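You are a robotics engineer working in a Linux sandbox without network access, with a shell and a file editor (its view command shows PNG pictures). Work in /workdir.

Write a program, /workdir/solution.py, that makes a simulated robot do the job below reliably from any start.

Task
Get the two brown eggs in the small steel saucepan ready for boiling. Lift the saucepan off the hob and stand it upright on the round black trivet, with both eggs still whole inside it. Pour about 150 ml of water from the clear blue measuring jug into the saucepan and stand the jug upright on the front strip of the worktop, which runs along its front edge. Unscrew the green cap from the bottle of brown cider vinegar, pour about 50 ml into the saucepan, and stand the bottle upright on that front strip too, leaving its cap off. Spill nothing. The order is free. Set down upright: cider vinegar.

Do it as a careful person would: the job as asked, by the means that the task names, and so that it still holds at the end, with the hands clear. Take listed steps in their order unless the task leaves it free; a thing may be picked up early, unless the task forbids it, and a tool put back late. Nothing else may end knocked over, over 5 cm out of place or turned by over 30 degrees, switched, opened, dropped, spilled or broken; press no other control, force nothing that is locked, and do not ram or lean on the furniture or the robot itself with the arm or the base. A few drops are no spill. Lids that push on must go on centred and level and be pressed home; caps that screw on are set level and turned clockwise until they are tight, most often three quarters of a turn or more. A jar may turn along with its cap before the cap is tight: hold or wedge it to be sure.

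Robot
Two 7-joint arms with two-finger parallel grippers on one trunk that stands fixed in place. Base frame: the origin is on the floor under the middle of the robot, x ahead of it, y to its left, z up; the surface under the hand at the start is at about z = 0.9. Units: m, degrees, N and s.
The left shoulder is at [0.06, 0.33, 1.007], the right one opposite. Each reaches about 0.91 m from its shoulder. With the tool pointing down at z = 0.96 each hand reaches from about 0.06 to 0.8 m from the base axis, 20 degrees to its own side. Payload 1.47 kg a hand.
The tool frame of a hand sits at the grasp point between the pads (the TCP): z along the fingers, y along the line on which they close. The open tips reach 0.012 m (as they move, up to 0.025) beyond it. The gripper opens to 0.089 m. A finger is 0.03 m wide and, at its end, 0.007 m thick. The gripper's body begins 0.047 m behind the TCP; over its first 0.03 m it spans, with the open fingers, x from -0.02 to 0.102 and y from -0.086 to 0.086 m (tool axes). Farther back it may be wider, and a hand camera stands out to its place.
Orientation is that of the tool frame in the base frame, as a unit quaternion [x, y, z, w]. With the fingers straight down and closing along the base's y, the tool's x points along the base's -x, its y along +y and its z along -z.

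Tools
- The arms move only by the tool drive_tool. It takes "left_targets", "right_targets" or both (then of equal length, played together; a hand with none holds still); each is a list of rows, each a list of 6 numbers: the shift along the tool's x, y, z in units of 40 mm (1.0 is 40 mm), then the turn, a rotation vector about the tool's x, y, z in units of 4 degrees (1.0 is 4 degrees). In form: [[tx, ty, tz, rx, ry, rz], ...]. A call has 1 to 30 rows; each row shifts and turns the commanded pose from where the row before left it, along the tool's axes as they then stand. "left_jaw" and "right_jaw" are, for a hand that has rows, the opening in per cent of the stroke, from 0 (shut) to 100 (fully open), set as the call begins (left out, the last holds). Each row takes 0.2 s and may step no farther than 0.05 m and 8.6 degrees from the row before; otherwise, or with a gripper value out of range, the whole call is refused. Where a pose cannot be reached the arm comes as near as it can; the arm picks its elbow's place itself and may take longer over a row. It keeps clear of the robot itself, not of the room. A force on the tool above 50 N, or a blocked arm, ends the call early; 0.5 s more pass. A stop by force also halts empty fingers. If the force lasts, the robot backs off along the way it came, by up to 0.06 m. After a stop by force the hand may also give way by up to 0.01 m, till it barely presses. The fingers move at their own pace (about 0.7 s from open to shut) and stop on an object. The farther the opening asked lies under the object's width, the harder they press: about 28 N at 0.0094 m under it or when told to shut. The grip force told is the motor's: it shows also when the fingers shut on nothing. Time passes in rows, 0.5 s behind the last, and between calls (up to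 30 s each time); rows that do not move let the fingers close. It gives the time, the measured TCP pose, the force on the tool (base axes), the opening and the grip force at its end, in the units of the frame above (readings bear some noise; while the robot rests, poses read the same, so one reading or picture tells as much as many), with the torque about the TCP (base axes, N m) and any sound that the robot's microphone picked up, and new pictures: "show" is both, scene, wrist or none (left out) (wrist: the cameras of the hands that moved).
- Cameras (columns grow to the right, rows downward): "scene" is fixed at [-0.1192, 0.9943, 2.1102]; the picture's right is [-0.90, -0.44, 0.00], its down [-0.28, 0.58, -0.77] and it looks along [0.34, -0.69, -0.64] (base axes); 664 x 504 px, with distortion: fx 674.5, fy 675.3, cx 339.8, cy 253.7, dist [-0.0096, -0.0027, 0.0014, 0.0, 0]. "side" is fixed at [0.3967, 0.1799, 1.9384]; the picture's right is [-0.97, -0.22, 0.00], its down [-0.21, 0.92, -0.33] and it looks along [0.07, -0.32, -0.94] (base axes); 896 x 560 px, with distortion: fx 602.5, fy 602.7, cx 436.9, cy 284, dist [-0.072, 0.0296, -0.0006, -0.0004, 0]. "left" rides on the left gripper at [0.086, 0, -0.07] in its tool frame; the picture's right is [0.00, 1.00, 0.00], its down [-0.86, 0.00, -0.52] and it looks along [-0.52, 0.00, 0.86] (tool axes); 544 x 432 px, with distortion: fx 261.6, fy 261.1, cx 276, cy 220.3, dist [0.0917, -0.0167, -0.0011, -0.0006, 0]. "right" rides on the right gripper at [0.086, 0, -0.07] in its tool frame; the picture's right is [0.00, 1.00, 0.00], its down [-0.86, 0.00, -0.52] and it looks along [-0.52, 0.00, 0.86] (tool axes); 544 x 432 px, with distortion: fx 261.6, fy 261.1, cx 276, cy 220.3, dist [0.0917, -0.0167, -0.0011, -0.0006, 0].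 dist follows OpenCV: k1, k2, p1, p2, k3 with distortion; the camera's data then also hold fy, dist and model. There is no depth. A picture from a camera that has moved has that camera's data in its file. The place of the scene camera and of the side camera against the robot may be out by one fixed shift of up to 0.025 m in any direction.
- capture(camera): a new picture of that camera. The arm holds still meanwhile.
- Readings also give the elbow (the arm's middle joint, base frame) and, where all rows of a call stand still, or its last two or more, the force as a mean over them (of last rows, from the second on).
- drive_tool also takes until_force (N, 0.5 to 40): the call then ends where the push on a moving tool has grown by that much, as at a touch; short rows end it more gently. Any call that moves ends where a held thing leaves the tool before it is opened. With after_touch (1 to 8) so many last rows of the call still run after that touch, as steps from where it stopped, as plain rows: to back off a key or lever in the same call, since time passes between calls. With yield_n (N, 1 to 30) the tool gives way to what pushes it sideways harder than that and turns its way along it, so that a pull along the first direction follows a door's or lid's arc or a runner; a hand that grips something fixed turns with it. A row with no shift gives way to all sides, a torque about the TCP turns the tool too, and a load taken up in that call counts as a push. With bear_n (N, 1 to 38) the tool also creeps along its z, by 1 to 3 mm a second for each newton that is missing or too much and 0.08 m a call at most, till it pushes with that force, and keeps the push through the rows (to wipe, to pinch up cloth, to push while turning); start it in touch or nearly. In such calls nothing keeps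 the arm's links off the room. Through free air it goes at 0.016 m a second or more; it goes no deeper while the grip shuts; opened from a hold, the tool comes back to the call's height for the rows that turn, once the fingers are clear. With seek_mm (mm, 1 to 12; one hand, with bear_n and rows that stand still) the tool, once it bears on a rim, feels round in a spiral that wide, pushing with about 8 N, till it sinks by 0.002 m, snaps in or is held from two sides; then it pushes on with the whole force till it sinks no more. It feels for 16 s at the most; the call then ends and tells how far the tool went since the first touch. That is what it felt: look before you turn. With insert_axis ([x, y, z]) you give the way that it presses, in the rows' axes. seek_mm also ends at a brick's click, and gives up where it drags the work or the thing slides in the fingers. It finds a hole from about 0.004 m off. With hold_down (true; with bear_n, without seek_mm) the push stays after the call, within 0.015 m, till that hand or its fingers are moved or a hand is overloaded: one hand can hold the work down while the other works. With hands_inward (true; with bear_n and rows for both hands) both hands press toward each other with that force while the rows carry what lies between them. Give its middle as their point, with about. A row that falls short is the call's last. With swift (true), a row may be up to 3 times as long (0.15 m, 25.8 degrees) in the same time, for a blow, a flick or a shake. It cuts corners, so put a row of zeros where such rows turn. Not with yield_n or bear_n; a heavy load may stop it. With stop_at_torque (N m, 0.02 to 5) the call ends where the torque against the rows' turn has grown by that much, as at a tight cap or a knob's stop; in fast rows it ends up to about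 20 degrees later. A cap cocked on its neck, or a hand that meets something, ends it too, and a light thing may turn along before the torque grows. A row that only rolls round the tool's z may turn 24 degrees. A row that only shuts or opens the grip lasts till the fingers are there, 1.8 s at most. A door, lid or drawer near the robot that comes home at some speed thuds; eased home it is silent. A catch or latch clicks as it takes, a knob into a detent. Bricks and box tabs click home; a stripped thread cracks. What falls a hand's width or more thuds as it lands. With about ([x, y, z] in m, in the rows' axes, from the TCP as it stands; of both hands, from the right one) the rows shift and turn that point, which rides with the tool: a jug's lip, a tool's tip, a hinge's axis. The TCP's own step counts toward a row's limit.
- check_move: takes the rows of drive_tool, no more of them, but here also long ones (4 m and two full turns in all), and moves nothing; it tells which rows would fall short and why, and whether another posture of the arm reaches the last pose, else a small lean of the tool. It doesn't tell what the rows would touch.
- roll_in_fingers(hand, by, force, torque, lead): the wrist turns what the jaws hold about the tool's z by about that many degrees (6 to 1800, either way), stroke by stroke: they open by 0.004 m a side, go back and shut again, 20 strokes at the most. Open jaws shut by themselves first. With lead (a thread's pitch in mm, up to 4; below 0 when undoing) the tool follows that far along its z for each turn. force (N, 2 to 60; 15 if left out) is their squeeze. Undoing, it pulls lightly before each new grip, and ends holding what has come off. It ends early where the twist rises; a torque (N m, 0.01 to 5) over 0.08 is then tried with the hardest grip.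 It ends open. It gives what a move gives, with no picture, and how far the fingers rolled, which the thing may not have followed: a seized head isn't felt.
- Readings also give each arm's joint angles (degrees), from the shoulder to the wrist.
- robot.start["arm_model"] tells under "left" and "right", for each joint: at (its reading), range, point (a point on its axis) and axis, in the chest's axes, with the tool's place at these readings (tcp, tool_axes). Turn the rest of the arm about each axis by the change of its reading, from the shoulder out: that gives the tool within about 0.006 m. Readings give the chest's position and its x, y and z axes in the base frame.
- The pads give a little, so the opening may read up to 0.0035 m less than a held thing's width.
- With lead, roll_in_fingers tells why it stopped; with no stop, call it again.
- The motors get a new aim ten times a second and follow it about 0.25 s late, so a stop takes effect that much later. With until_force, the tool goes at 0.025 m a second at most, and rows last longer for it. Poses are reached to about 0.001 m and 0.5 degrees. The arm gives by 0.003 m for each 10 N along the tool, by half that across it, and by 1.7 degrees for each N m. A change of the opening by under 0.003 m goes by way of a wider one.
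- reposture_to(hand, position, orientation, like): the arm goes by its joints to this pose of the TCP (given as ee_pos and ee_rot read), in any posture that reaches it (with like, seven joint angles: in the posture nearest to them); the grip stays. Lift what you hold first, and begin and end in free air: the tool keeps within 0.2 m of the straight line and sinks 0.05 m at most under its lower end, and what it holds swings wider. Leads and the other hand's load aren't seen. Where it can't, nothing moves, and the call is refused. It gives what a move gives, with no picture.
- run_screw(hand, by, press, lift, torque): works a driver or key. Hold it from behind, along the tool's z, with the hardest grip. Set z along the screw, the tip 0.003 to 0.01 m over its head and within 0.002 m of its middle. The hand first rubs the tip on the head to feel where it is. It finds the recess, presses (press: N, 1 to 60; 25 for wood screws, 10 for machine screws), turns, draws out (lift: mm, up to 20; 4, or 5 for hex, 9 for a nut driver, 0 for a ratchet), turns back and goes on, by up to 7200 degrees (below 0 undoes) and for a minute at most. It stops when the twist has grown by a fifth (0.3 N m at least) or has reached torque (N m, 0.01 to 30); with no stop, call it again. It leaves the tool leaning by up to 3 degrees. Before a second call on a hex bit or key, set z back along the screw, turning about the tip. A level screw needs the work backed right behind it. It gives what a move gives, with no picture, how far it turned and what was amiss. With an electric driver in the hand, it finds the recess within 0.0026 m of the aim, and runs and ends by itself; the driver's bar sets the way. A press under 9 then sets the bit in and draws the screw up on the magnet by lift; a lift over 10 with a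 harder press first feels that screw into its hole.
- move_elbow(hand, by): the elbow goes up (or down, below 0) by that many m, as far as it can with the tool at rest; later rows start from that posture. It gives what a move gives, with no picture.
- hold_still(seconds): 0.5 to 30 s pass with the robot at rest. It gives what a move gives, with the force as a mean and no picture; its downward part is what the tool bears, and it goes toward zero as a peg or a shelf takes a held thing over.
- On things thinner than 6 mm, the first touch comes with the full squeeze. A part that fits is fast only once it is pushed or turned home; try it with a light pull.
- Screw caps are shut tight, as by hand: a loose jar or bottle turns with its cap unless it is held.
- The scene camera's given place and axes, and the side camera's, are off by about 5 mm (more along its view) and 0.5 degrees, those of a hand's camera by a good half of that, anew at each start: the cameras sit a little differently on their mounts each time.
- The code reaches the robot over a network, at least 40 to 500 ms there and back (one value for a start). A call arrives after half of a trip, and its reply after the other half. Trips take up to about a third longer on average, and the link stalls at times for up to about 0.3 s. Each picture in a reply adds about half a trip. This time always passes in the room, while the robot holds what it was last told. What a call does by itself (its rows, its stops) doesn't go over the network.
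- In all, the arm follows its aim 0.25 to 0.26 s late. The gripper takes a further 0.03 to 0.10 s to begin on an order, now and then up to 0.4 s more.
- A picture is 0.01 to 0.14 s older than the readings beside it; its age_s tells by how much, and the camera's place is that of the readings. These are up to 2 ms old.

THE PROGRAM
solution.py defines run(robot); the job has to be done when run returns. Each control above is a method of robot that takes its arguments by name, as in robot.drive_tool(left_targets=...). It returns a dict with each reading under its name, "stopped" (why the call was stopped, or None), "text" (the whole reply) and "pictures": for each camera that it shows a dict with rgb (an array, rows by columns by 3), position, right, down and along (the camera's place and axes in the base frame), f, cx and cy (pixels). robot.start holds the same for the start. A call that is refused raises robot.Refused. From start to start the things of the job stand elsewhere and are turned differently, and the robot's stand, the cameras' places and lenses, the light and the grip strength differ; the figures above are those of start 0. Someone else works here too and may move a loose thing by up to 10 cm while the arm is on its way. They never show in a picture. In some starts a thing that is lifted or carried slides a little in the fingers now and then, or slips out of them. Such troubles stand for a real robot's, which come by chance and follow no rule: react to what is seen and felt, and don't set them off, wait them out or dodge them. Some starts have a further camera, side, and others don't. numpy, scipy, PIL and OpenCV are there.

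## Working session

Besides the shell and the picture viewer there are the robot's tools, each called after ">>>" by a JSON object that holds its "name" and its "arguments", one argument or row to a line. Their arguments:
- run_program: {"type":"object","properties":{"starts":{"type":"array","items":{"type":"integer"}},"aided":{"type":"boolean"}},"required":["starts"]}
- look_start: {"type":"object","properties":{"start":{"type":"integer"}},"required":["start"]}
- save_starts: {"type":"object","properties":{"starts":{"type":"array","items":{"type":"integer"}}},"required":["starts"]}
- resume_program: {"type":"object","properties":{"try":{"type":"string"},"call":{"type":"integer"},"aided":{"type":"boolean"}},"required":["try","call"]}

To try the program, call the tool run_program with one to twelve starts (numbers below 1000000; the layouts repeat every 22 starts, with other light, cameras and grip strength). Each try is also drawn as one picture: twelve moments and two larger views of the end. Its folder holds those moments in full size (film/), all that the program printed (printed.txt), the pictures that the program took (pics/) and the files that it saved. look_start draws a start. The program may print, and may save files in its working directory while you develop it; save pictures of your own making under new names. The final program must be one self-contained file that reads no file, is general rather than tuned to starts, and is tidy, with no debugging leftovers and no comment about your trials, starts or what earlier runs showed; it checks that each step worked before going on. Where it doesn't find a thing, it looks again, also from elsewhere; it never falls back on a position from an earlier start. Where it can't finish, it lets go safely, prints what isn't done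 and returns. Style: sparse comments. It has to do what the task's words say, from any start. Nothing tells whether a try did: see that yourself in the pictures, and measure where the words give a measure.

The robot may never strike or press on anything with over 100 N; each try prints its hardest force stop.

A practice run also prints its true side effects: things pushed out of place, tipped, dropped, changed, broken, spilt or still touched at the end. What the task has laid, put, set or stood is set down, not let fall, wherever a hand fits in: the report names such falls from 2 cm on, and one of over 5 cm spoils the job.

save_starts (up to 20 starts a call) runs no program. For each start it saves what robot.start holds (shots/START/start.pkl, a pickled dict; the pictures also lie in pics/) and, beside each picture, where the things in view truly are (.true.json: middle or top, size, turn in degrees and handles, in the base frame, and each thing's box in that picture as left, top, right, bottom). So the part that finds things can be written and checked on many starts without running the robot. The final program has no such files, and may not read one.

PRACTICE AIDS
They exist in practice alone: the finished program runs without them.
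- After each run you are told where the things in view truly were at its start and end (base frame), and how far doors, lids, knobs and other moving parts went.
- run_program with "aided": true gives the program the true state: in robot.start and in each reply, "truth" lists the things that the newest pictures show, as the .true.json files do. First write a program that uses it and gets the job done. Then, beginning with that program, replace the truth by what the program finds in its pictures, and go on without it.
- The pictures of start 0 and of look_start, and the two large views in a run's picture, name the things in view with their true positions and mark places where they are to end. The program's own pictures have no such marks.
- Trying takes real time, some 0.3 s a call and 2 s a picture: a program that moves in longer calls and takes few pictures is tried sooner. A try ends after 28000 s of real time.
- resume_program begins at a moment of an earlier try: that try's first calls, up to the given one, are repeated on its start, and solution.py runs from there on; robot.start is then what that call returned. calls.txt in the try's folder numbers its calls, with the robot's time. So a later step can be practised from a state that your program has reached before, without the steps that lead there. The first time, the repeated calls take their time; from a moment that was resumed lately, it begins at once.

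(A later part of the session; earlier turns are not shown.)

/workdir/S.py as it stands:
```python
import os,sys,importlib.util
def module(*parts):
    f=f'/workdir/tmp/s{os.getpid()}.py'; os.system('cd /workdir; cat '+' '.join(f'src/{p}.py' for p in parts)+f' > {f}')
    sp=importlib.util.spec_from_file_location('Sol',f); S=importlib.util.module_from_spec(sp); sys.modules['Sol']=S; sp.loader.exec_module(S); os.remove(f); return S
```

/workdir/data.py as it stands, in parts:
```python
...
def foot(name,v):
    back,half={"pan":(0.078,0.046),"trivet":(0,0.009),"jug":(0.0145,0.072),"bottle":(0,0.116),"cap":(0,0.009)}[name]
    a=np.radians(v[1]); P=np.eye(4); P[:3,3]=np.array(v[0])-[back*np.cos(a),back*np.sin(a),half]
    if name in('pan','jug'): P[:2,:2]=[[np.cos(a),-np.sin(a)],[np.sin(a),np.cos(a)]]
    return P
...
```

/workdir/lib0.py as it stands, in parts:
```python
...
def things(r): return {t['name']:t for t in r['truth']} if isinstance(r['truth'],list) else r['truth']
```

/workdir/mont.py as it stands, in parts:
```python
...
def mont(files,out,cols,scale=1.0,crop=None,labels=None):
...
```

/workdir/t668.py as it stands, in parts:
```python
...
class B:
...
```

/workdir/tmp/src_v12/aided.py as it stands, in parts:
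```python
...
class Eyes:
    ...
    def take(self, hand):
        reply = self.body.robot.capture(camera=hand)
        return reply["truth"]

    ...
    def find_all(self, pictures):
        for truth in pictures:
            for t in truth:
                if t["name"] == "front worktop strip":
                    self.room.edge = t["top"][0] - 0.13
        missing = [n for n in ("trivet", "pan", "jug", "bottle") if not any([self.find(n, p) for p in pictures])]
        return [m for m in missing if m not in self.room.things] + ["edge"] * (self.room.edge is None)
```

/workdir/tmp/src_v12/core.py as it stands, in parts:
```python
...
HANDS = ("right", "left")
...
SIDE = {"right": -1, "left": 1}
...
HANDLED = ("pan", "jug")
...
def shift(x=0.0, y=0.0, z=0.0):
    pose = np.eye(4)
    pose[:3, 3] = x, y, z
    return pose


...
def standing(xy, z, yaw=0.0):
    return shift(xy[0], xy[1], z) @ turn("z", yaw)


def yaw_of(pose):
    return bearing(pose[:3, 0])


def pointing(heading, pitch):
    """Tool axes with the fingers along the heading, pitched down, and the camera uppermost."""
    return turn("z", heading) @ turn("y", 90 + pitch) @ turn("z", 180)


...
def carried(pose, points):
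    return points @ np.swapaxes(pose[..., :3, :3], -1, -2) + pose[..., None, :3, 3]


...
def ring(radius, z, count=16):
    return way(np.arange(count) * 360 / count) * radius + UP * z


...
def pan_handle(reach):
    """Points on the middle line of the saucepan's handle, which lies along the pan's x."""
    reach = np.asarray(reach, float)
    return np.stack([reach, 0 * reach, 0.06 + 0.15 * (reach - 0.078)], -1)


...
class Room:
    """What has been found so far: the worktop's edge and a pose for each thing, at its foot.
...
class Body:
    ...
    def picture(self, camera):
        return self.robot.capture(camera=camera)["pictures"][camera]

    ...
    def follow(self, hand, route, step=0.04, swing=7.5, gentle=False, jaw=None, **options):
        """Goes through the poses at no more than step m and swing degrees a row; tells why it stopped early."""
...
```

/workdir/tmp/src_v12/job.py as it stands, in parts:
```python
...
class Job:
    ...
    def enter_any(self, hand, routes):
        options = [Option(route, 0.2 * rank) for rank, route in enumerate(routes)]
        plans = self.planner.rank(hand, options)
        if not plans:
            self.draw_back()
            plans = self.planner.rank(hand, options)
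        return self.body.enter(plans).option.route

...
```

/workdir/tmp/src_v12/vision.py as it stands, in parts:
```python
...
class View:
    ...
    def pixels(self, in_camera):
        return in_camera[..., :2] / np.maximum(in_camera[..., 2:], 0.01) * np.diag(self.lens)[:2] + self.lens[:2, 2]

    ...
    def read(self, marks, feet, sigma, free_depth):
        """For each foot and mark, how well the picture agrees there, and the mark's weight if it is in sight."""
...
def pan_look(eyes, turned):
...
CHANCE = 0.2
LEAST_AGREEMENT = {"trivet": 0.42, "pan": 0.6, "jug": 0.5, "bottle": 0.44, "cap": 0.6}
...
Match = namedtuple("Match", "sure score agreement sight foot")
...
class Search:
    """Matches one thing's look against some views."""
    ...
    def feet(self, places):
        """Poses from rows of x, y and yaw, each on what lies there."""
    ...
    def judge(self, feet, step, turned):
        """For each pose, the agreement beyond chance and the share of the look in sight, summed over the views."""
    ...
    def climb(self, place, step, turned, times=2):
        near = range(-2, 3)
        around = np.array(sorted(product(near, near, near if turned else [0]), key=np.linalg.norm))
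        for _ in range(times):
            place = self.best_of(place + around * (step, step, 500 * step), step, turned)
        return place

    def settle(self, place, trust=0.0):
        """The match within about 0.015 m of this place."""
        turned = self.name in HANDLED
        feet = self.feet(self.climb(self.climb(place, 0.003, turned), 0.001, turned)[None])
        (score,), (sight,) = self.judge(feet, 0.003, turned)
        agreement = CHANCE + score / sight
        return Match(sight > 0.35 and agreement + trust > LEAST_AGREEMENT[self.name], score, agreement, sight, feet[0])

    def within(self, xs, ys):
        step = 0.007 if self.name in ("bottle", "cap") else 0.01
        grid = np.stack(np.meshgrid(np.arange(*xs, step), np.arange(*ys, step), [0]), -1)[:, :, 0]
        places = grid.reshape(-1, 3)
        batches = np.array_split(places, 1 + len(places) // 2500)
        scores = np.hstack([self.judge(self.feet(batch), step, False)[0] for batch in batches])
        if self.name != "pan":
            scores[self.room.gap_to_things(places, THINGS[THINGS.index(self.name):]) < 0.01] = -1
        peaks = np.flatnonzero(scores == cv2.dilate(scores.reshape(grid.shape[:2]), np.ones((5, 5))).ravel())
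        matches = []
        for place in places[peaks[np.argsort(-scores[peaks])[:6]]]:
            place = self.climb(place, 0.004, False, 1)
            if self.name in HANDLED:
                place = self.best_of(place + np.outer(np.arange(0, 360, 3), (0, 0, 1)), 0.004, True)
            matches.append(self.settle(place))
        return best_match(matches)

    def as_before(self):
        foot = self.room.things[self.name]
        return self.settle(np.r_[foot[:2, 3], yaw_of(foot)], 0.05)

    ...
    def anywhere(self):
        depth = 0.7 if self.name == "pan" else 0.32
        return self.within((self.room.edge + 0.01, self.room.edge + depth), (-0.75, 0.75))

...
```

View /workdir/runs/013_start706/film.png

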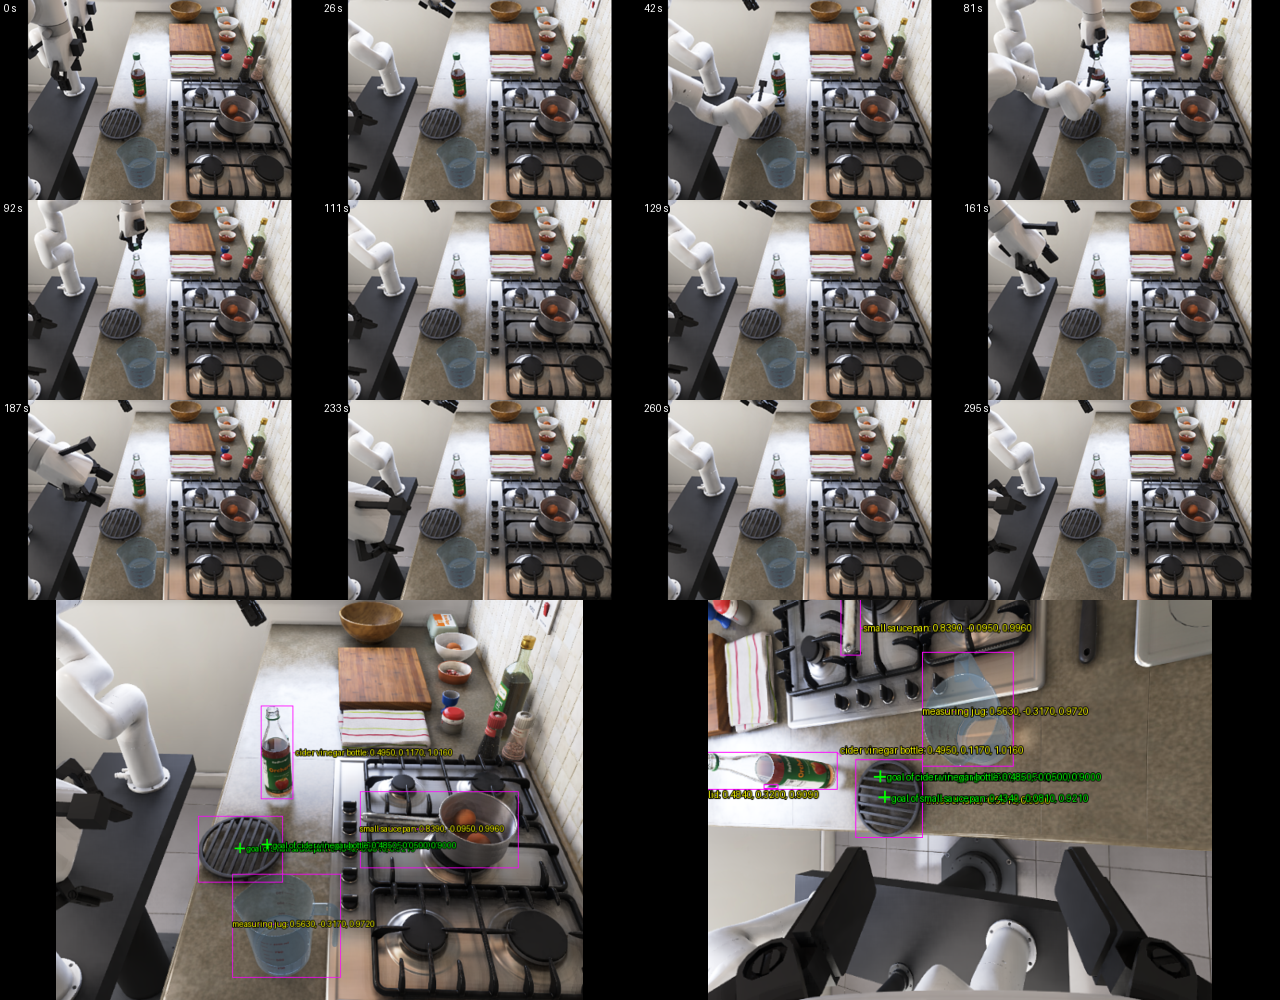

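```bash
cd /workdir; ls runs/013_start706 runs/013_start706/pics | head -70 | tr '\n' ' '; echo; cut -c1-110 runs/013_start706/calls.txt | sed -n 1,62p; cat t668.py
```

```text
runs/013_start706: calls.txt film film.png pics printed.txt solution.py  runs/013_start706/pics: 000_left.json 000_left.png 000_right.json 000_right.png 000_scene.json 000_scene.png 000_side.json 000_side.png 003_right.json 003_right.png 005_right.json 005_right.png 008_left.json 008_left.png 010_left.json 010_left.png 018_right.json 018_right.png 020_right.json 020_right.png 028_left.json 028_left.png 031_left.json 031_left.png 052_left.json 052_left.png 057_right.json 057_right.png 060_right.json 060_right.png 062_left.json 062_left.png 064_left.json 064_left.png 072_right.json 072_right.png 074_right.json 074_right.png 076_left.json 076_left.png 078_left.json 078_left.png 086_right.json 086_right.png 088_right.json 088_right.png 090_left.json 090_left.png 092_left.json 092_left.png 099_right.json 099_right.png 102_right.json 102_right.png 104_left.json 104_left.png 106_left.json 106_left.png 113_right.json 113_right.png 116_right.json 
1 5.8 s drive_tool
2 6.0 s capture
3 7.8 s drive_tool
4 8.1 s capture
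5 14.2 s drive_tool
6 14.4 s capture
7 16.2 s drive_tool
8 16.5 s capture
9 26.5 s drive_tool
10 28.1 s move_elbow
11 30.3 s drive_tool
12 31.4 s move_elbow
13 37.3 s drive_tool
14 37.6 s capture
15 39.6 s drive_tool
16 39.9 s capture
17 41.4 s drive_tool
18 42.4 s drive_tool
19 46.8 s drive_tool
20 48.7 s drive_tool
21 52.6 s drive_tool
22 52.9 s capture
23 56.6 s drive_tool
24 56.9 s capture
25 58.3 s drive_tool
26 59.3 s drive_tool
27 61.3 s drive_tool
28 80.6 s roll_in_fingers
29 82.8 s drive_tool
30 84.2 s drive_tool
31 86.2 s drive_tool
32 88.0 s drive_tool
33 91.9 s drive_tool
34 93.2 s move_elbow
35 99.0 s drive_tool
36 102.2 s drive_tool
37 103.4 s drive_tool
38 104.8 s drive_tool
39 105.8 s drive_tool
40 106.0 s capture
41 109.9 s drive_tool
42 111.3 s move_elbow
43 115.4 s drive_tool
44 115.7 s capture
45 117.4 s drive_tool
46 117.7 s capture
47 119.6 s drive_tool
48 119.8 s capture
49 121.6 s drive_tool
50 121.9 s capture
51 129.3 s drive_tool
52 130.6 s move_elbow
53 132.5 s drive_tool
54 133.8 s move_elbow
55 137.9 s drive_tool
56 138.1 s capture
57 139.9 s drive_tool
58 140.2 s capture
59 142.1 s drive_tool
60 142.4 s capture
61 144.2 s drive_tool
62 144.4 s capture
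import json,glob,numpy as np,cv2
from PIL import Image
from S import module; S=module('core','vision','job')
np.set_printoptions(precision=3,suppress=True)
C=np.eye(4); C[:3,:3]=np.transpose([[0,1,0],[-.857,0,-.515],[-.515,0,.857]]); C[:3,3]=.086,0,-.07
class B:
    def __init__(s,f,w):
        s.p=json.load(open(f[:-3]+'json')); s.p['rgb']=np.array(Image.open(f))[...,:3]; s.w=w
        c=S.shift(*s.p['position']); c[:3,:3]=np.transpose([s.p['right'],s.p['down'],s.p['along']]); s.T=c@np.linalg.inv(C)
    picture=lambda s,h:s.p
    pose=lambda s,h:s.T
    width=lambda s,h:s.w
    spheres=lambda s,h:[]
if __name__=='__main__':
  room=S.Room(); room.edge=.355; room.capped=False
  room.things=dict(trivet=S.standing((.546,.2),.9),pan=S.standing((.545,.199),.918,194),bottle=S.standing((.505,.414),.9),jug=S.standing((.487,-.051),.9,-123))
  for n,w in(('098',.071),('100',.032),('103',.032),('122',.032),('140',.032),('142',.032),('197',.032),('199',.032)):
    b=B(glob.glob(f'runs/011_start668/pics/{n}_*.png')[0],w); v=S.Eyes(b,room).take('right'); se=S.Search(room,'jug',[v])
    print(n,*['%s %s %s %4.0f score %.2f agree %.2f sight %.2f |'%(k,m.sure,m.foot[:2,3],S.yaw_of(m.foot),m.score,m.agreement,m.sight) for k,m in(('near',se.nearby()),('before',se.as_before()))])
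```

```bash
cd /workdir; export OMP_NUM_THREADS=1 OPENBLAS_NUM_THREADS=1
cat > t706.py <<'EOF'
from t668 import *
fs=sorted(f for f in glob.glob('runs/013_start706/pics/*.png') if not '/000_' in f)
groups=[fs[:4]]+[fs[9+4*i:13+4*i] for i in range(3)]
room=S.Room()
for g in groups:
    views=[S.Eyes(B(f,.089),room).take('right') for f in g]; e=S.Eyes(None,room)
    print([f[-13:-4] for f in g],e.find_all(views),'edge %.3f'%room.edge)
    for k,p in room.things.items():
        m=S.Search(room,k,views).as_before(); print('   ',k,p[:3,3],round(S.yaw_of(p)),'score %.2f agree %.2f sight %.2f'%(m.score,m.agreement,m.sight))
    room.capped=False
EOF
python t706.py; sed -n 1,30p mont.py
```

```text
['003_right', '005_right', '/008_left', '/010_left'] [] edge 0.352
    trivet [ 0.439 -0.085  0.9  ] 0 score 1.24 agree 0.70 sight 2.51
    pan [0.927 0.596 0.95 ] 115 score 0.39 agree 0.67 sight 0.83
    jug [ 0.546 -0.317  0.9  ] 0 score 1.05 agree 0.77 sight 1.85
    bottle [0.497 0.116 0.9  ] 0 score 1.25 agree 0.75 sight 2.28
['057_right', '060_right', '/062_left', '/064_left'] [] edge 0.352
    trivet [ 0.439 -0.085  0.9  ] 0 score 1.27 agree 0.70 sight 2.54
    pan [0.925 0.596 0.95 ] 112 score 0.40 agree 0.67 sight 0.84
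    jug [ 0.546 -0.316  0.9  ] 0 score 1.07 agree 0.77 sight 1.85
    bottle [0.496 0.118 0.9  ] 0 score 0.77 agree 0.50 sight 2.55
    cap [0.486 0.32  0.9  ] 0 score 1.28 agree 0.84 sight 2.00
['072_right', '074_right', '/076_left', '/078_left'] [] edge 0.352
    trivet [ 0.439 -0.085  0.9  ] 0 score 1.28 agree 0.71 sight 2.52
    pan [0.927 0.597 0.95 ] 114 score 0.38 agree 0.66 sight 0.83
    jug [ 0.546 -0.317  0.9  ] 1 score 1.06 agree 0.77 sight 1.85
    bottle [0.496 0.117 0.9  ] 0 score 0.75 agree 0.50 sight 2.54
    cap [0.486 0.32  0.9  ] 0 score 1.33 agree 0.86 sight 2.00
['086_right', '088_right', '/090_left', '/092_left'] [] edge 0.352
    trivet [ 0.439 -0.085  0.9  ] 0 score 1.25 agree 0.70 sight 2.50
    pan [0.926 0.596 0.95 ] 114 score 0.40 agree 0.68 sight 0.83
    jug [ 0.546 -0.316  0.9  ] 0 score 1.05 agree 0.77 sight 1.84
    bottle [0.495 0.117 0.9  ] 0 score 0.79 agree 0.51 sight 2.57
    cap [0.486 0.319 0.9  ] 0 score 1.14 agree 0.77 sight 2.00
import cv2,sys,numpy as np
def mont(files,out,cols,scale=1.0,crop=None,labels=None):
    ims=[]
    for i,f in enumerate(files):
        im=cv2.imread(f) if isinstance(f,str) else f.copy()
        if crop: im=im[crop[1]:crop[3],crop[0]:crop[2]]
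        im=cv2.resize(im,None,fx=scale,fy=scale,interpolation=cv2.INTER_AREA if scale<1 else cv2.INTER_CUBIC)
        if labels: cv2.putText(im,str(labels[i]),(3,14),0,0.5,(0,255,255),1)
        ims.append(im)
    h=max(i.shape[0] for i in ims); w=max(i.shape[1] for i in ims)
    rows=(len(ims)+cols-1)//cols
    M=np.zeros((rows*h,cols*w,3),np.uint8)
    for k,im in enumerate(ims):
        M[k//cols*h:k//cols*h+im.shape[0],k%cols*w:k%cols*w+im.shape[1]]=im
    cv2.imwrite(out,M)
```

```bash
cd /workdir; export OMP_NUM_THREADS=1 OPENBLAS_NUM_THREADS=1
cat > t706b.py <<'EOF'
from t668 import *
from mont import mont
fs=sorted(f for f in glob.glob('runs/013_start706/pics/*.png') if not '/000_' in f)[:4]
room=S.Room(); room.edge=.352; room.things['trivet']=S.standing((.439,-.085),.9)
views=[S.Eyes(B(f,.089),room).take('right') for f in fs]
true=S.standing((.917,-.0896),.95,184); wrong=S.standing((.927,.596),.95,115)
ims=[]
for f,v in zip(fs,views):
    p=B(f,0).p; im=cv2.undistort(cv2.imread(f),v.lens,np.array(p['dist'],float)); im=cv2.resize(im,None,fx=1.5,fy=1.5,interpolation=cv2.INTER_CUBIC)
    for P,c in((true,(0,255,0)),(wrong,(255,0,255))):
        pts=np.vstack([S.ring(.0725,.078,20),S.pan_handle(np.linspace(.1,.23,5))])
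        for u in v.pixels(S.carried(v.to_camera@P,pts)): cv2.circle(im,tuple(int(x) for x in np.clip((u+.5)*1.5-.5,-50,2000)),1,c,-1)
    ims.append(im)
mont(ims,'tmp/p706.png',2)
se=S.Search(room,'pan',views)
for nm,P in(('true',true),('wrong',wrong)):
    m=se.settle(np.r_[P[:2,3],S.yaw_of(P)]); print(nm,m.sure,m.foot[:3,3],round(S.yaw_of(m.foot)),'score %.2f agree %.2f sight %.2f'%(m.score,m.agreement,m.sight))
    for v in views:
        eyes=np.einsum("ni,nij->nj", v.eye - m.foot[None][:, :3, 3], m.foot[None][:, :3, :3]); out=[]
        for imp,full,mk in S.pan_look(eyes,True):
            val,w=v.read(mk,m.foot[None],1,v.free_depth); out.append('%s %.2f/%.2f'%(mk.cue,(val*w).sum()/(w.sum()+1e-9),w.sum()/max(mk.weights.sum(),1)))
        print('    ',out)
st=S.Search.settle
def settle(self,place,trust=0):
    m=st(self,place,trust); print('cand',place,m.sure,m.foot[:3,3],'score %.2f agree %.2f sight %.2f'%(m.score,m.agreement,m.sight)); return m
S.Search.settle=settle; se.anywhere()
EOF
python t706b.py
```

```text
true False [ 0.911 -0.092  0.95 ] -177 score 0.76 agree 0.55 sight 2.18
     ['edge 0.00/0.00', 'edge 0.00/0.00', 'orange 0.00/0.00', 'edge 0.88/0.39']
     ['edge 0.73/1.00', 'edge 0.80/1.00', 'orange 0.05/1.00', 'edge 0.95/1.00']
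     ['edge 0.00/0.00', 'edge 0.00/0.00', 'orange 0.00/0.00', 'edge 0.12/0.32']
     ['edge 0.11/1.00', 'edge 0.30/1.00', 'orange 0.11/1.00', 'edge 0.27/1.00']
wrong True [0.927 0.596 0.95 ] 115 score 0.39 agree 0.67 sight 0.83
     ['edge 0.00/0.00', 'edge 0.00/0.00', 'orange 0.00/0.00', 'edge 0.00/0.00']
     ['edge 0.00/0.00', 'edge 0.00/0.00', 'orange 0.00/0.00', 'edge 0.00/0.00']
     ['edge 0.00/0.00', 'edge 0.00/0.00', 'orange 0.00/0.00', 'edge 0.00/0.00']
     ['edge 0.58/1.00', 'edge 0.28/1.00', 'orange 0.13/1.00', 'edge 0.79/0.32']
cand [  0.914  -0.09  183.   ] False [ 0.911 -0.091  0.95 ] score 0.76 agree 0.55 sight 2.18
cand [ 0.682  0.536 96.   ] False [0.682 0.534 0.9  ] score 0.59 agree 0.57 sight 1.62
cand [ 0.724  0.514 78.   ] False [0.723 0.515 0.95 ] score 0.43 agree 0.55 sight 1.22
cand [  0.926   0.596 114.   ] True [0.927 0.596 0.95 ] score 0.39 agree 0.67 sight 0.83
cand [ 0.566 -0.334 78.   ] False [ 0.566 -0.335  0.9  ] score 0.39 agree 0.38 sight 2.14
cand [ 0.722  0.586 90.   ] False [0.722 0.59  0.95 ] score 0.21 agree 0.45 sight 0.85
```

View /workdir/tmp/p706.png

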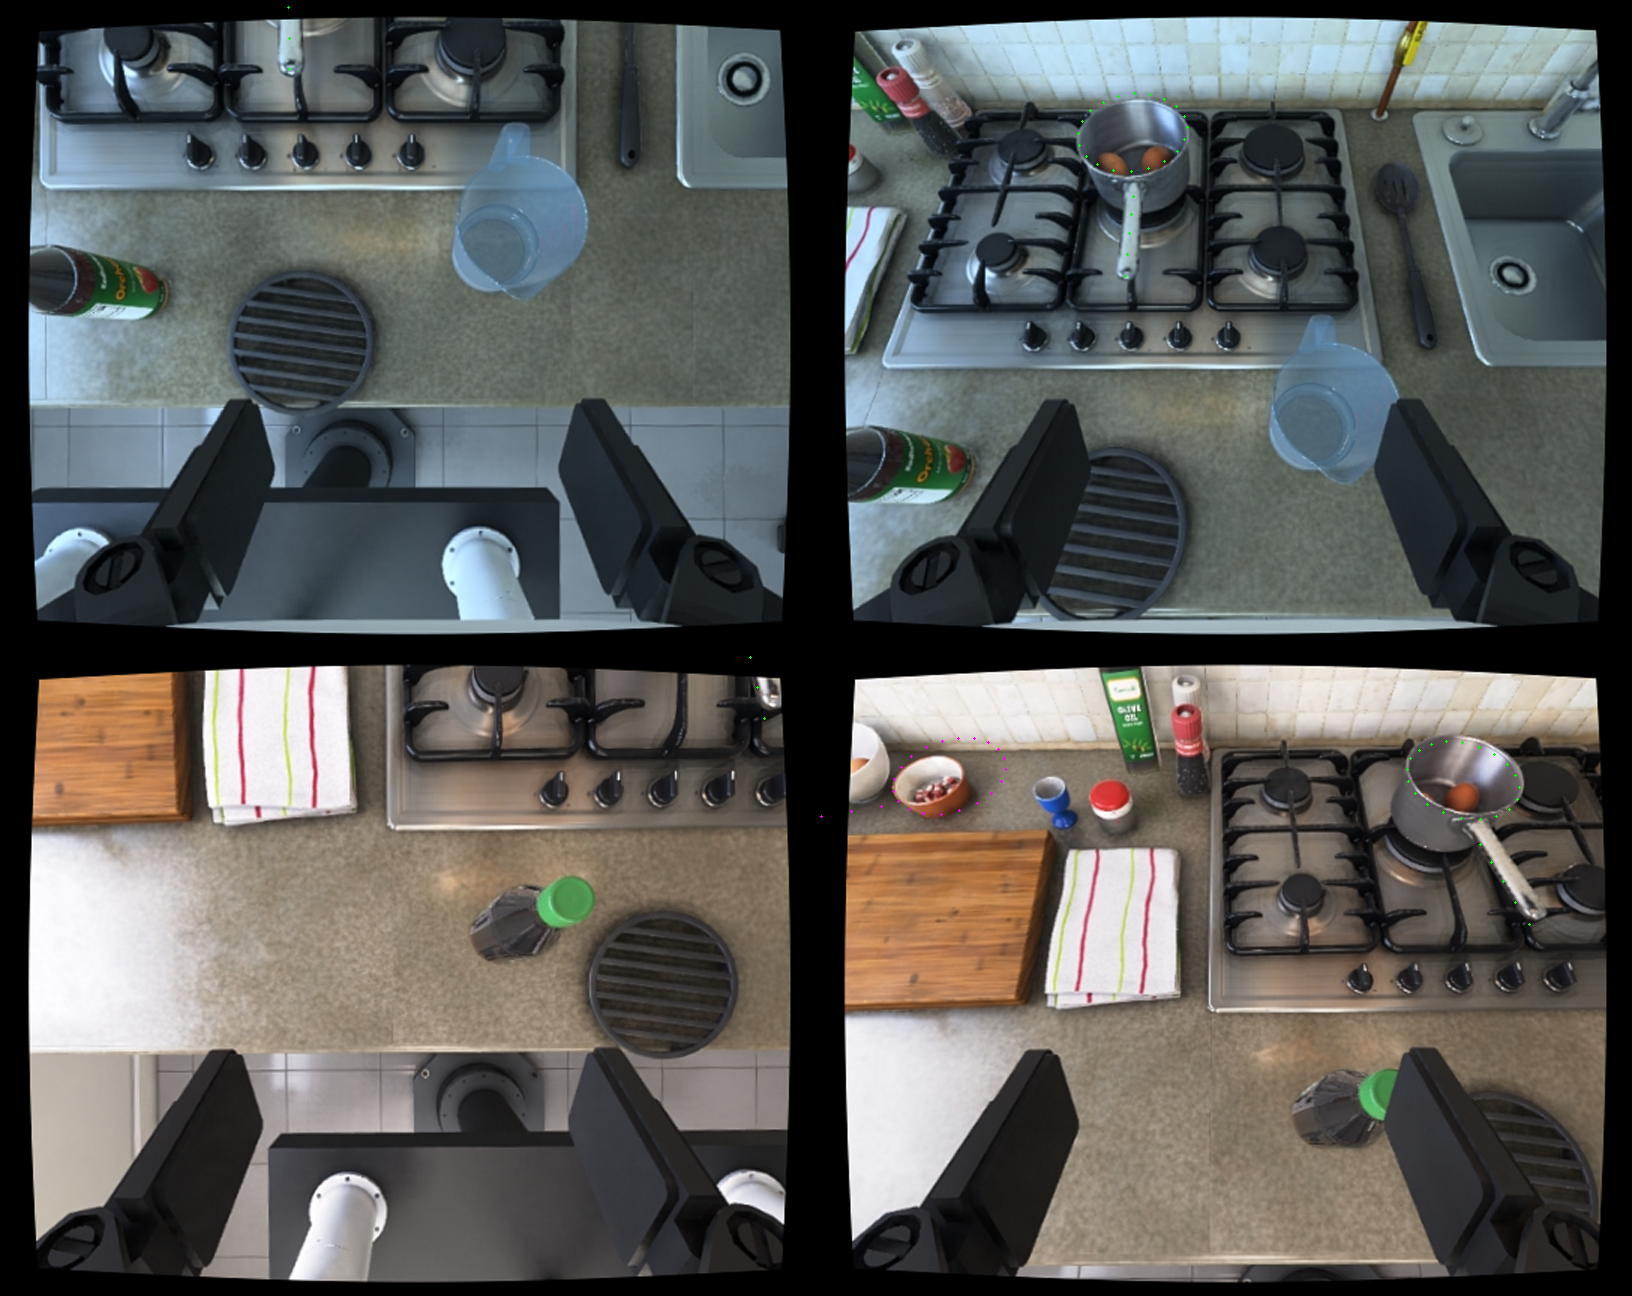

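```bash
cd /workdir; find . -name "*.pkl" -size +200k -not -path "./shots/*" | xargs ls -la; for r in 006 007 008 009 010 011 013; do echo $r $(ls runs/${r}_*/pics/*.png 2>/dev/null | wc -l); done; cat data.py | head -50; cat src/dev.py; cat src/aided.py | head -30
```

```text
-rw-r--r-- 1 agent agent  709738 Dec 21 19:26 ./runs/003_start0/snap000_right_a.pkl
-rw-r--r-- 1 agent agent  710610 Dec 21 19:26 ./runs/003_start0/snap001_right_jug.pkl
-rw-r--r-- 1 agent agent  709754 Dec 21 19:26 ./runs/003_start0/snap002_right_jug.pkl
-rw-r--r-- 1 agent agent  710184 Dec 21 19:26 ./runs/003_start0/snap003_right_jug.pkl
-rw-r--r-- 1 agent agent  711888 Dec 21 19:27 ./runs/003_start0/snap004_right_pan.pkl
-rw-r--r-- 1 agent agent  711715 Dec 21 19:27 ./runs/003_start0/snap005_right_pan.pkl
-rw-r--r-- 1 agent agent  711449 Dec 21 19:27 ./runs/003_start0/snap006_right_pan.pkl
-rw-r--r-- 1 agent agent  711449 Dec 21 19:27 ./runs/003_start0/snap007_right_pan.pkl
-rw-r--r-- 1 agent agent  711790 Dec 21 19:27 ./runs/003_start0/snap008_left_bot.pkl
-rw-r--r-- 1 agent agent  711969 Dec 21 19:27 ./runs/003_start0/snap009_left_bot.pkl
-rw-r--r-- 1 agent agent 1010913 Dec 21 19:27 ./runs/003_start0/snap010_scene_.pkl
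-rw-r--r-- 1 agent agent 1511998 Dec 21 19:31 ./runs/004_start0/snap000_side_.pkl
-rw-r--r-- 1 agent agent  711742 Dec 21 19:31 ./runs/004_start0/snap001_right_.pkl
-rw-r--r-- 1 agent agent 1511998 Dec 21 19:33 ./runs/004_start0/snap002_side_.pkl
-rw-r--r-- 1 agent agent  711742 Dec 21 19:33 ./runs/004_start0/snap003_right_.pkl
-rw-r--r-- 1 agent agent  711794 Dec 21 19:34 ./runs/004_start0/snap004_right_.pkl
-rw-r--r-- 1 agent agent 1511613 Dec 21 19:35 ./runs/004_start0/snap005_side_.pkl
-rw-r--r-- 1 agent agent  711957 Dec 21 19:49 ./runs/005_start0/snap000_left_.pkl
-rw-r--r-- 1 agent agent  711892 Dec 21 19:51 ./runs/005_start0/snap001_left_.pkl
-rw-r--r-- 1 agent agent  711993 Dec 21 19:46 ./runs/005_start22/snap000_right_.pkl
-rw-r--r-- 1 agent agent  712025 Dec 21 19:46 ./runs/005_start22/snap001_left_.pkl
-rw-r--r-- 1 agent agent  712087 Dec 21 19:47 ./runs/005_start22/snap002_right_.pkl
-rw-r--r-- 1 agent agent  711963 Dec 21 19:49 ./runs/005_start22/snap003_right_.pkl
-rw-r--r-- 1 agent agent  711963 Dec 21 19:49 ./runs/005_start22/snap004_right_.pkl
-rw-r--r-- 1 agent agent  711970 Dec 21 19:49 ./runs/005_start44/snap000_left_.pkl
-rw-r--r-- 1 agent agent  711892 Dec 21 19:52 ./runs/005_start44/snap001_left_.pkl
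-rw-r--r-- 1 agent agent 1698860 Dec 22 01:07 ./tmp/D.pkl
006 0
007 0
008 0
009 0
010 0
011 0
013 410
import glob,json,os,cv2,numpy as np
def picture(f):
    p={k:(np.array(v) if isinstance(v,list) else v) for k,v in json.load(open(f[:-4]+'.json')).items()}
    p['rgb']=cv2.imread(f)[...,::-1].copy(); return p
def looks(run):
    """(file, log entry) for each capture of a run"""
    d=sorted(glob.glob(f'runs/*{run}'))[-1] if not os.path.isdir(run) else run
    L=[json.loads(l) for l in open(d+'/log.jsonl')]
    caps=[e for e in L if e.get('call')=='capture']
    fs=sorted((f for f in glob.glob(d+'/pics/*.png') if '/000_' not in f),key=lambda f:int(f.split('/')[-1].split('_')[0]))
    assert len(fs)==len(caps),(len(fs),len(caps))
    return list(zip(fs,caps))

import pickle
from scipy.spatial.transform import Rotation as _R
NAMES={"pan":"small saucepan","trivet":"trivet","jug":"measuring jug","bottle":"cider vinegar bottle","cap":"lid"}
def foot(name,v):
    back,half={"pan":(0.078,0.046),"trivet":(0,0.009),"jug":(0.0145,0.072),"bottle":(0,0.116),"cap":(0,0.009)}[name]
    a=np.radians(v[1]); P=np.eye(4); P[:3,3]=np.array(v[0])-[back*np.cos(a),back*np.sin(a),half]
    if name in('pan','jug'): P[:2,:2]=[[np.cos(a),-np.sin(a)],[np.sin(a),np.cos(a)]]
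    return P
def dataset(*patterns):
    """one dict for each picture taken in aided runs"""
    out=[]
    for d in sorted(d for p in patterns for d in glob.glob(f'runs/{p}')):
        files=dict((e['n'],f) for f,e in looks(d)); last={}; things={}; tilt={}; edge=None; L=[json.loads(l) for l in open(d+'/log.jsonl')]
        for e in L:
            for k,v in e.get('truth',{}).items():
                if k=='front worktop strip': edge=v[0][0]-.13
                for n,t in NAMES.items():
                    if k==t and n not in things: things[n]=foot(n,v); tilt[n]=v[2]
        for e in L:
            if 'reply' not in e: continue
            for n,t in NAMES.items():
                if t in e['truth']: things[n]=foot(n,e['truth'][t]); tilt[n]=e['truth'][t][2]
            if e['call']!='capture': last=e['reply']; continue
            out.append(dict(run=d.split('/')[-1],start=int(d.split('start')[-1]),file=files[e['n']],n=e['n'],hand=e['args']['camera'],stack=[s for s in e['stack'] if not s.startswith('_run')],reading=last,things=dict(things),tilt=dict(tilt),edge=edge,
                seen=[n for n,t in NAMES.items() if t in e['truth']],capped=bool(np.linalg.norm(things['cap'][:3,3]-things['bottle'][:3,3]-[0,0,.218])<.01)))
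    return out
class Still:
    """stands in for the robot at the moment of a picture"""
    def __init__(s,d):
        s.start=dict(_start(d['start']%22)); s.start.update(d['reading']); s.d=d
    def capture(s,camera): return {'pictures':{camera:picture(s.d['file'])}}
_starts={}
def _start(n):
    if n not in _starts:
        _starts[n]=pickle.load(open(f'shots/{n}/start.pkl','rb')); _starts[n].pop('pictures')
    return _starts[n]


import json as _json, sys as _sys, time as _time, traceback as _traceback


class Logged:
    def __init__(self, robot):
        self._robot, self.start, self.Refused = robot, robot.start, robot.Refused
        self._file, self._n, self._t0 = open("log.jsonl", "w"), 0, _time.time()
        self._write("start", {}, robot.start)

    def _write(self, name, args, reply):
        stack = [f.name for f in _traceback.extract_stack()[:-2] if f.name not in ("<module>", "run", "call", "work", "<lambda>", "<listcomp>", "control", "_run")][-5:]
        args = {k: (len(v) if k.endswith("targets") else v) for k, v in args.items()}
        keep = {k: v for k, v in reply.items() if k not in ("pictures", "text", "arm_model", "truth", "chest axes", "chest position")}
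        truth = {t["name"]: [t.get("centre", t.get("top")), t.get("yaw"), t.get("tilt")] for t in reply.get("truth", []) if "knob" not in t["name"]}
        self._file.write(_json.dumps(dict(n=self._n, real=round(_time.time() - self._t0), call=name, args=args, stack=stack, reply=keep, truth=truth, text=reply.get("text", "") if name not in ("capture", "hold_still", "start") else ""), default=lambda o: np.asarray(o).tolist()) + "\n")
        self._file.flush()

    def note(self, **what):
        self._file.write(_json.dumps(dict(n=self._n, note=what), default=lambda o: np.asarray(o).round(4).tolist()) + "\n")

    def __getattr__(self, name):
        def control(**args):
            try:
                reply = getattr(self._robot, name)(**args)
            except self.Refused as e:
                self.note(refused=name, why=str(e), args=args)
                raise
            self._n += 1
            self._write(name, args, reply)
            return reply
        return control


_note = Eyes.note


def _noted(self, name, match):
    self.body.robot.note(found=name, sure=bool(match.sure), at=match.foot[:3, 3], yaw=round(yaw_of(match.foot), 1), agree=round(match.agreement, 2), sight=round(match.sight, 2), edge=self.room.edge)
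    return _note(self, name, match)


Eyes.note = _noted
_sees = Eyes.sees_change


def _seen(self, name, view, tolerance):
    change = _sees(self, name, view, tolerance)
    self.body.robot.note(checked=name, change=bool(change))
    return change


Eyes.sees_change = _seen
_run = run


def run(robot):
    _run(Logged(robot))


TRUE_NAMES = {"pan": "small saucepan", "trivet": "trivet", "jug": "measuring jug", "bottle": "cider vinegar bottle", "cap": "lid"}
_rng = np.random.default_rng(1)


def true_pose(truth, name):
    t = {t["name"]: t for t in truth}.get(TRUE_NAMES[name])
    if t is None:
        return None
    back, half = {"pan": (0.078, 0.046), "trivet": (0, 0.009), "jug": (0.0145, 0.072), "bottle": (0, 0.116), "cap": (0, 0.009)}[name]
    at = np.array(t["centre"]) - back * way(t["yaw"])
    return standing(at, at[2] - half, t["yaw"] * (name in HANDLED))


class Eyes:
    def __init__(self, body, room):
        self.body, self.room = body, room

    def take(self, hand):
        reply = self.body.robot.capture(camera=hand)
        return reply["truth"]

    def find(self, name, view):
        pose = true_pose(view, name)
        if pose is not None:
            self.room.things[name] = shift(*_rng.normal(0, 0.002, 2)) @ pose
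        return pose is not None

    def sees_change(self, name, view, tolerance):
```

```bash
cd /workdir; export OMP_NUM_THREADS=1 OPENBLAS_NUM_THREADS=1
python - <<'EOF'
p='/workdir/src/vision.py'; s=open(p).read()
old=s[s.index('    def settle(self, place, trust=0.0):'):s.index('    def within(self, xs, ys):')]
new='''    def fit(self, place):
        """The best place within about 0.015 m of this one, with its score and sight."""
        turned = self.name in HANDLED
        place = self.climb(self.climb(place, 0.003, turned), 0.001, turned)
        (score,), (sight,) = self.judge(self.feet(place[None]), 0.003, turned)
        return place, score, sight

    def settle(self, place, trust=0.0):
        """The match at about this place. No two cameras quite agree, so each view gets its own fit."""
        places, scores, sights = zip(*(Search(self.room, self.name, [view], self.look).fit(place)
                                       for view in self.views))
        foot = self.feet(np.average(places, 0, np.maximum(scores, 1e-3) ** 2)[None])[0]
        score, sight = sum(scores), sum(sights)
        agreement = CHANCE + score / sight
        return Match(sight > 0.35 and agreement + trust > LEAST_AGREEMENT[self.name], score, agreement, sight, foot)

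'''
s=s.replace(old,new); open(p,'w').write(s)
EOF
python t706b.py | grep -E "cand|true|wrong"
cat > src/probe.py <<'EOF'


def _work(self):
    for x, y, z in ((0.41, 0.22, 1.29), (0.33, 0.4, 1.3), (0.45, 0.14, 1.33)):
        for hand in HANDS:
            places = [shift(x, (y + aside) * SIDE[hand], z) for aside in (0, 0.04, 0.08)]
            routes = [[at @ pointing(0, 59), shift(0.06) @ at @ pointing(0, 35)] for at in places]
            route = self.enter_any(hand, routes)
            self.body.picture(hand)
            self.body.follow(hand, route[1:])
            self.body.picture(hand)
    return ["probe"]


Job.work = _work
EOF
cat src/core.py src/vision.py src/job.py src/probe.py src/dev.py > solution.py
```

```text
true True [ 0.922 -0.094  0.95 ] -175 score 1.43 agree 0.86 sight 2.18
wrong True [0.927 0.596 0.95 ] 115 score 0.39 agree 0.67 sight 0.83
cand [  0.914  -0.09  183.   ] True [ 0.922 -0.094  0.95 ] score 1.44 agree 0.86 sight 2.18
cand [ 0.682  0.536 96.   ] False [0.682 0.534 0.9  ] score 0.60 agree 0.57 sight 1.62
cand [ 0.724  0.514 78.   ] False [0.724 0.514 0.95 ] score 0.44 agree 0.56 sight 1.22
cand [  0.926   0.596 114.   ] True [0.927 0.596 0.95 ] score 0.39 agree 0.67 sight 0.83
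cand [ 0.566 -0.334 78.   ] False [ 0.563 -0.336  0.9  ] score 0.48 agree 0.42 sight 2.18
cand [ 0.722  0.586 90.   ] False [0.722 0.59  0.95 ] score 0.22 agree 0.46 sight 0.85
```

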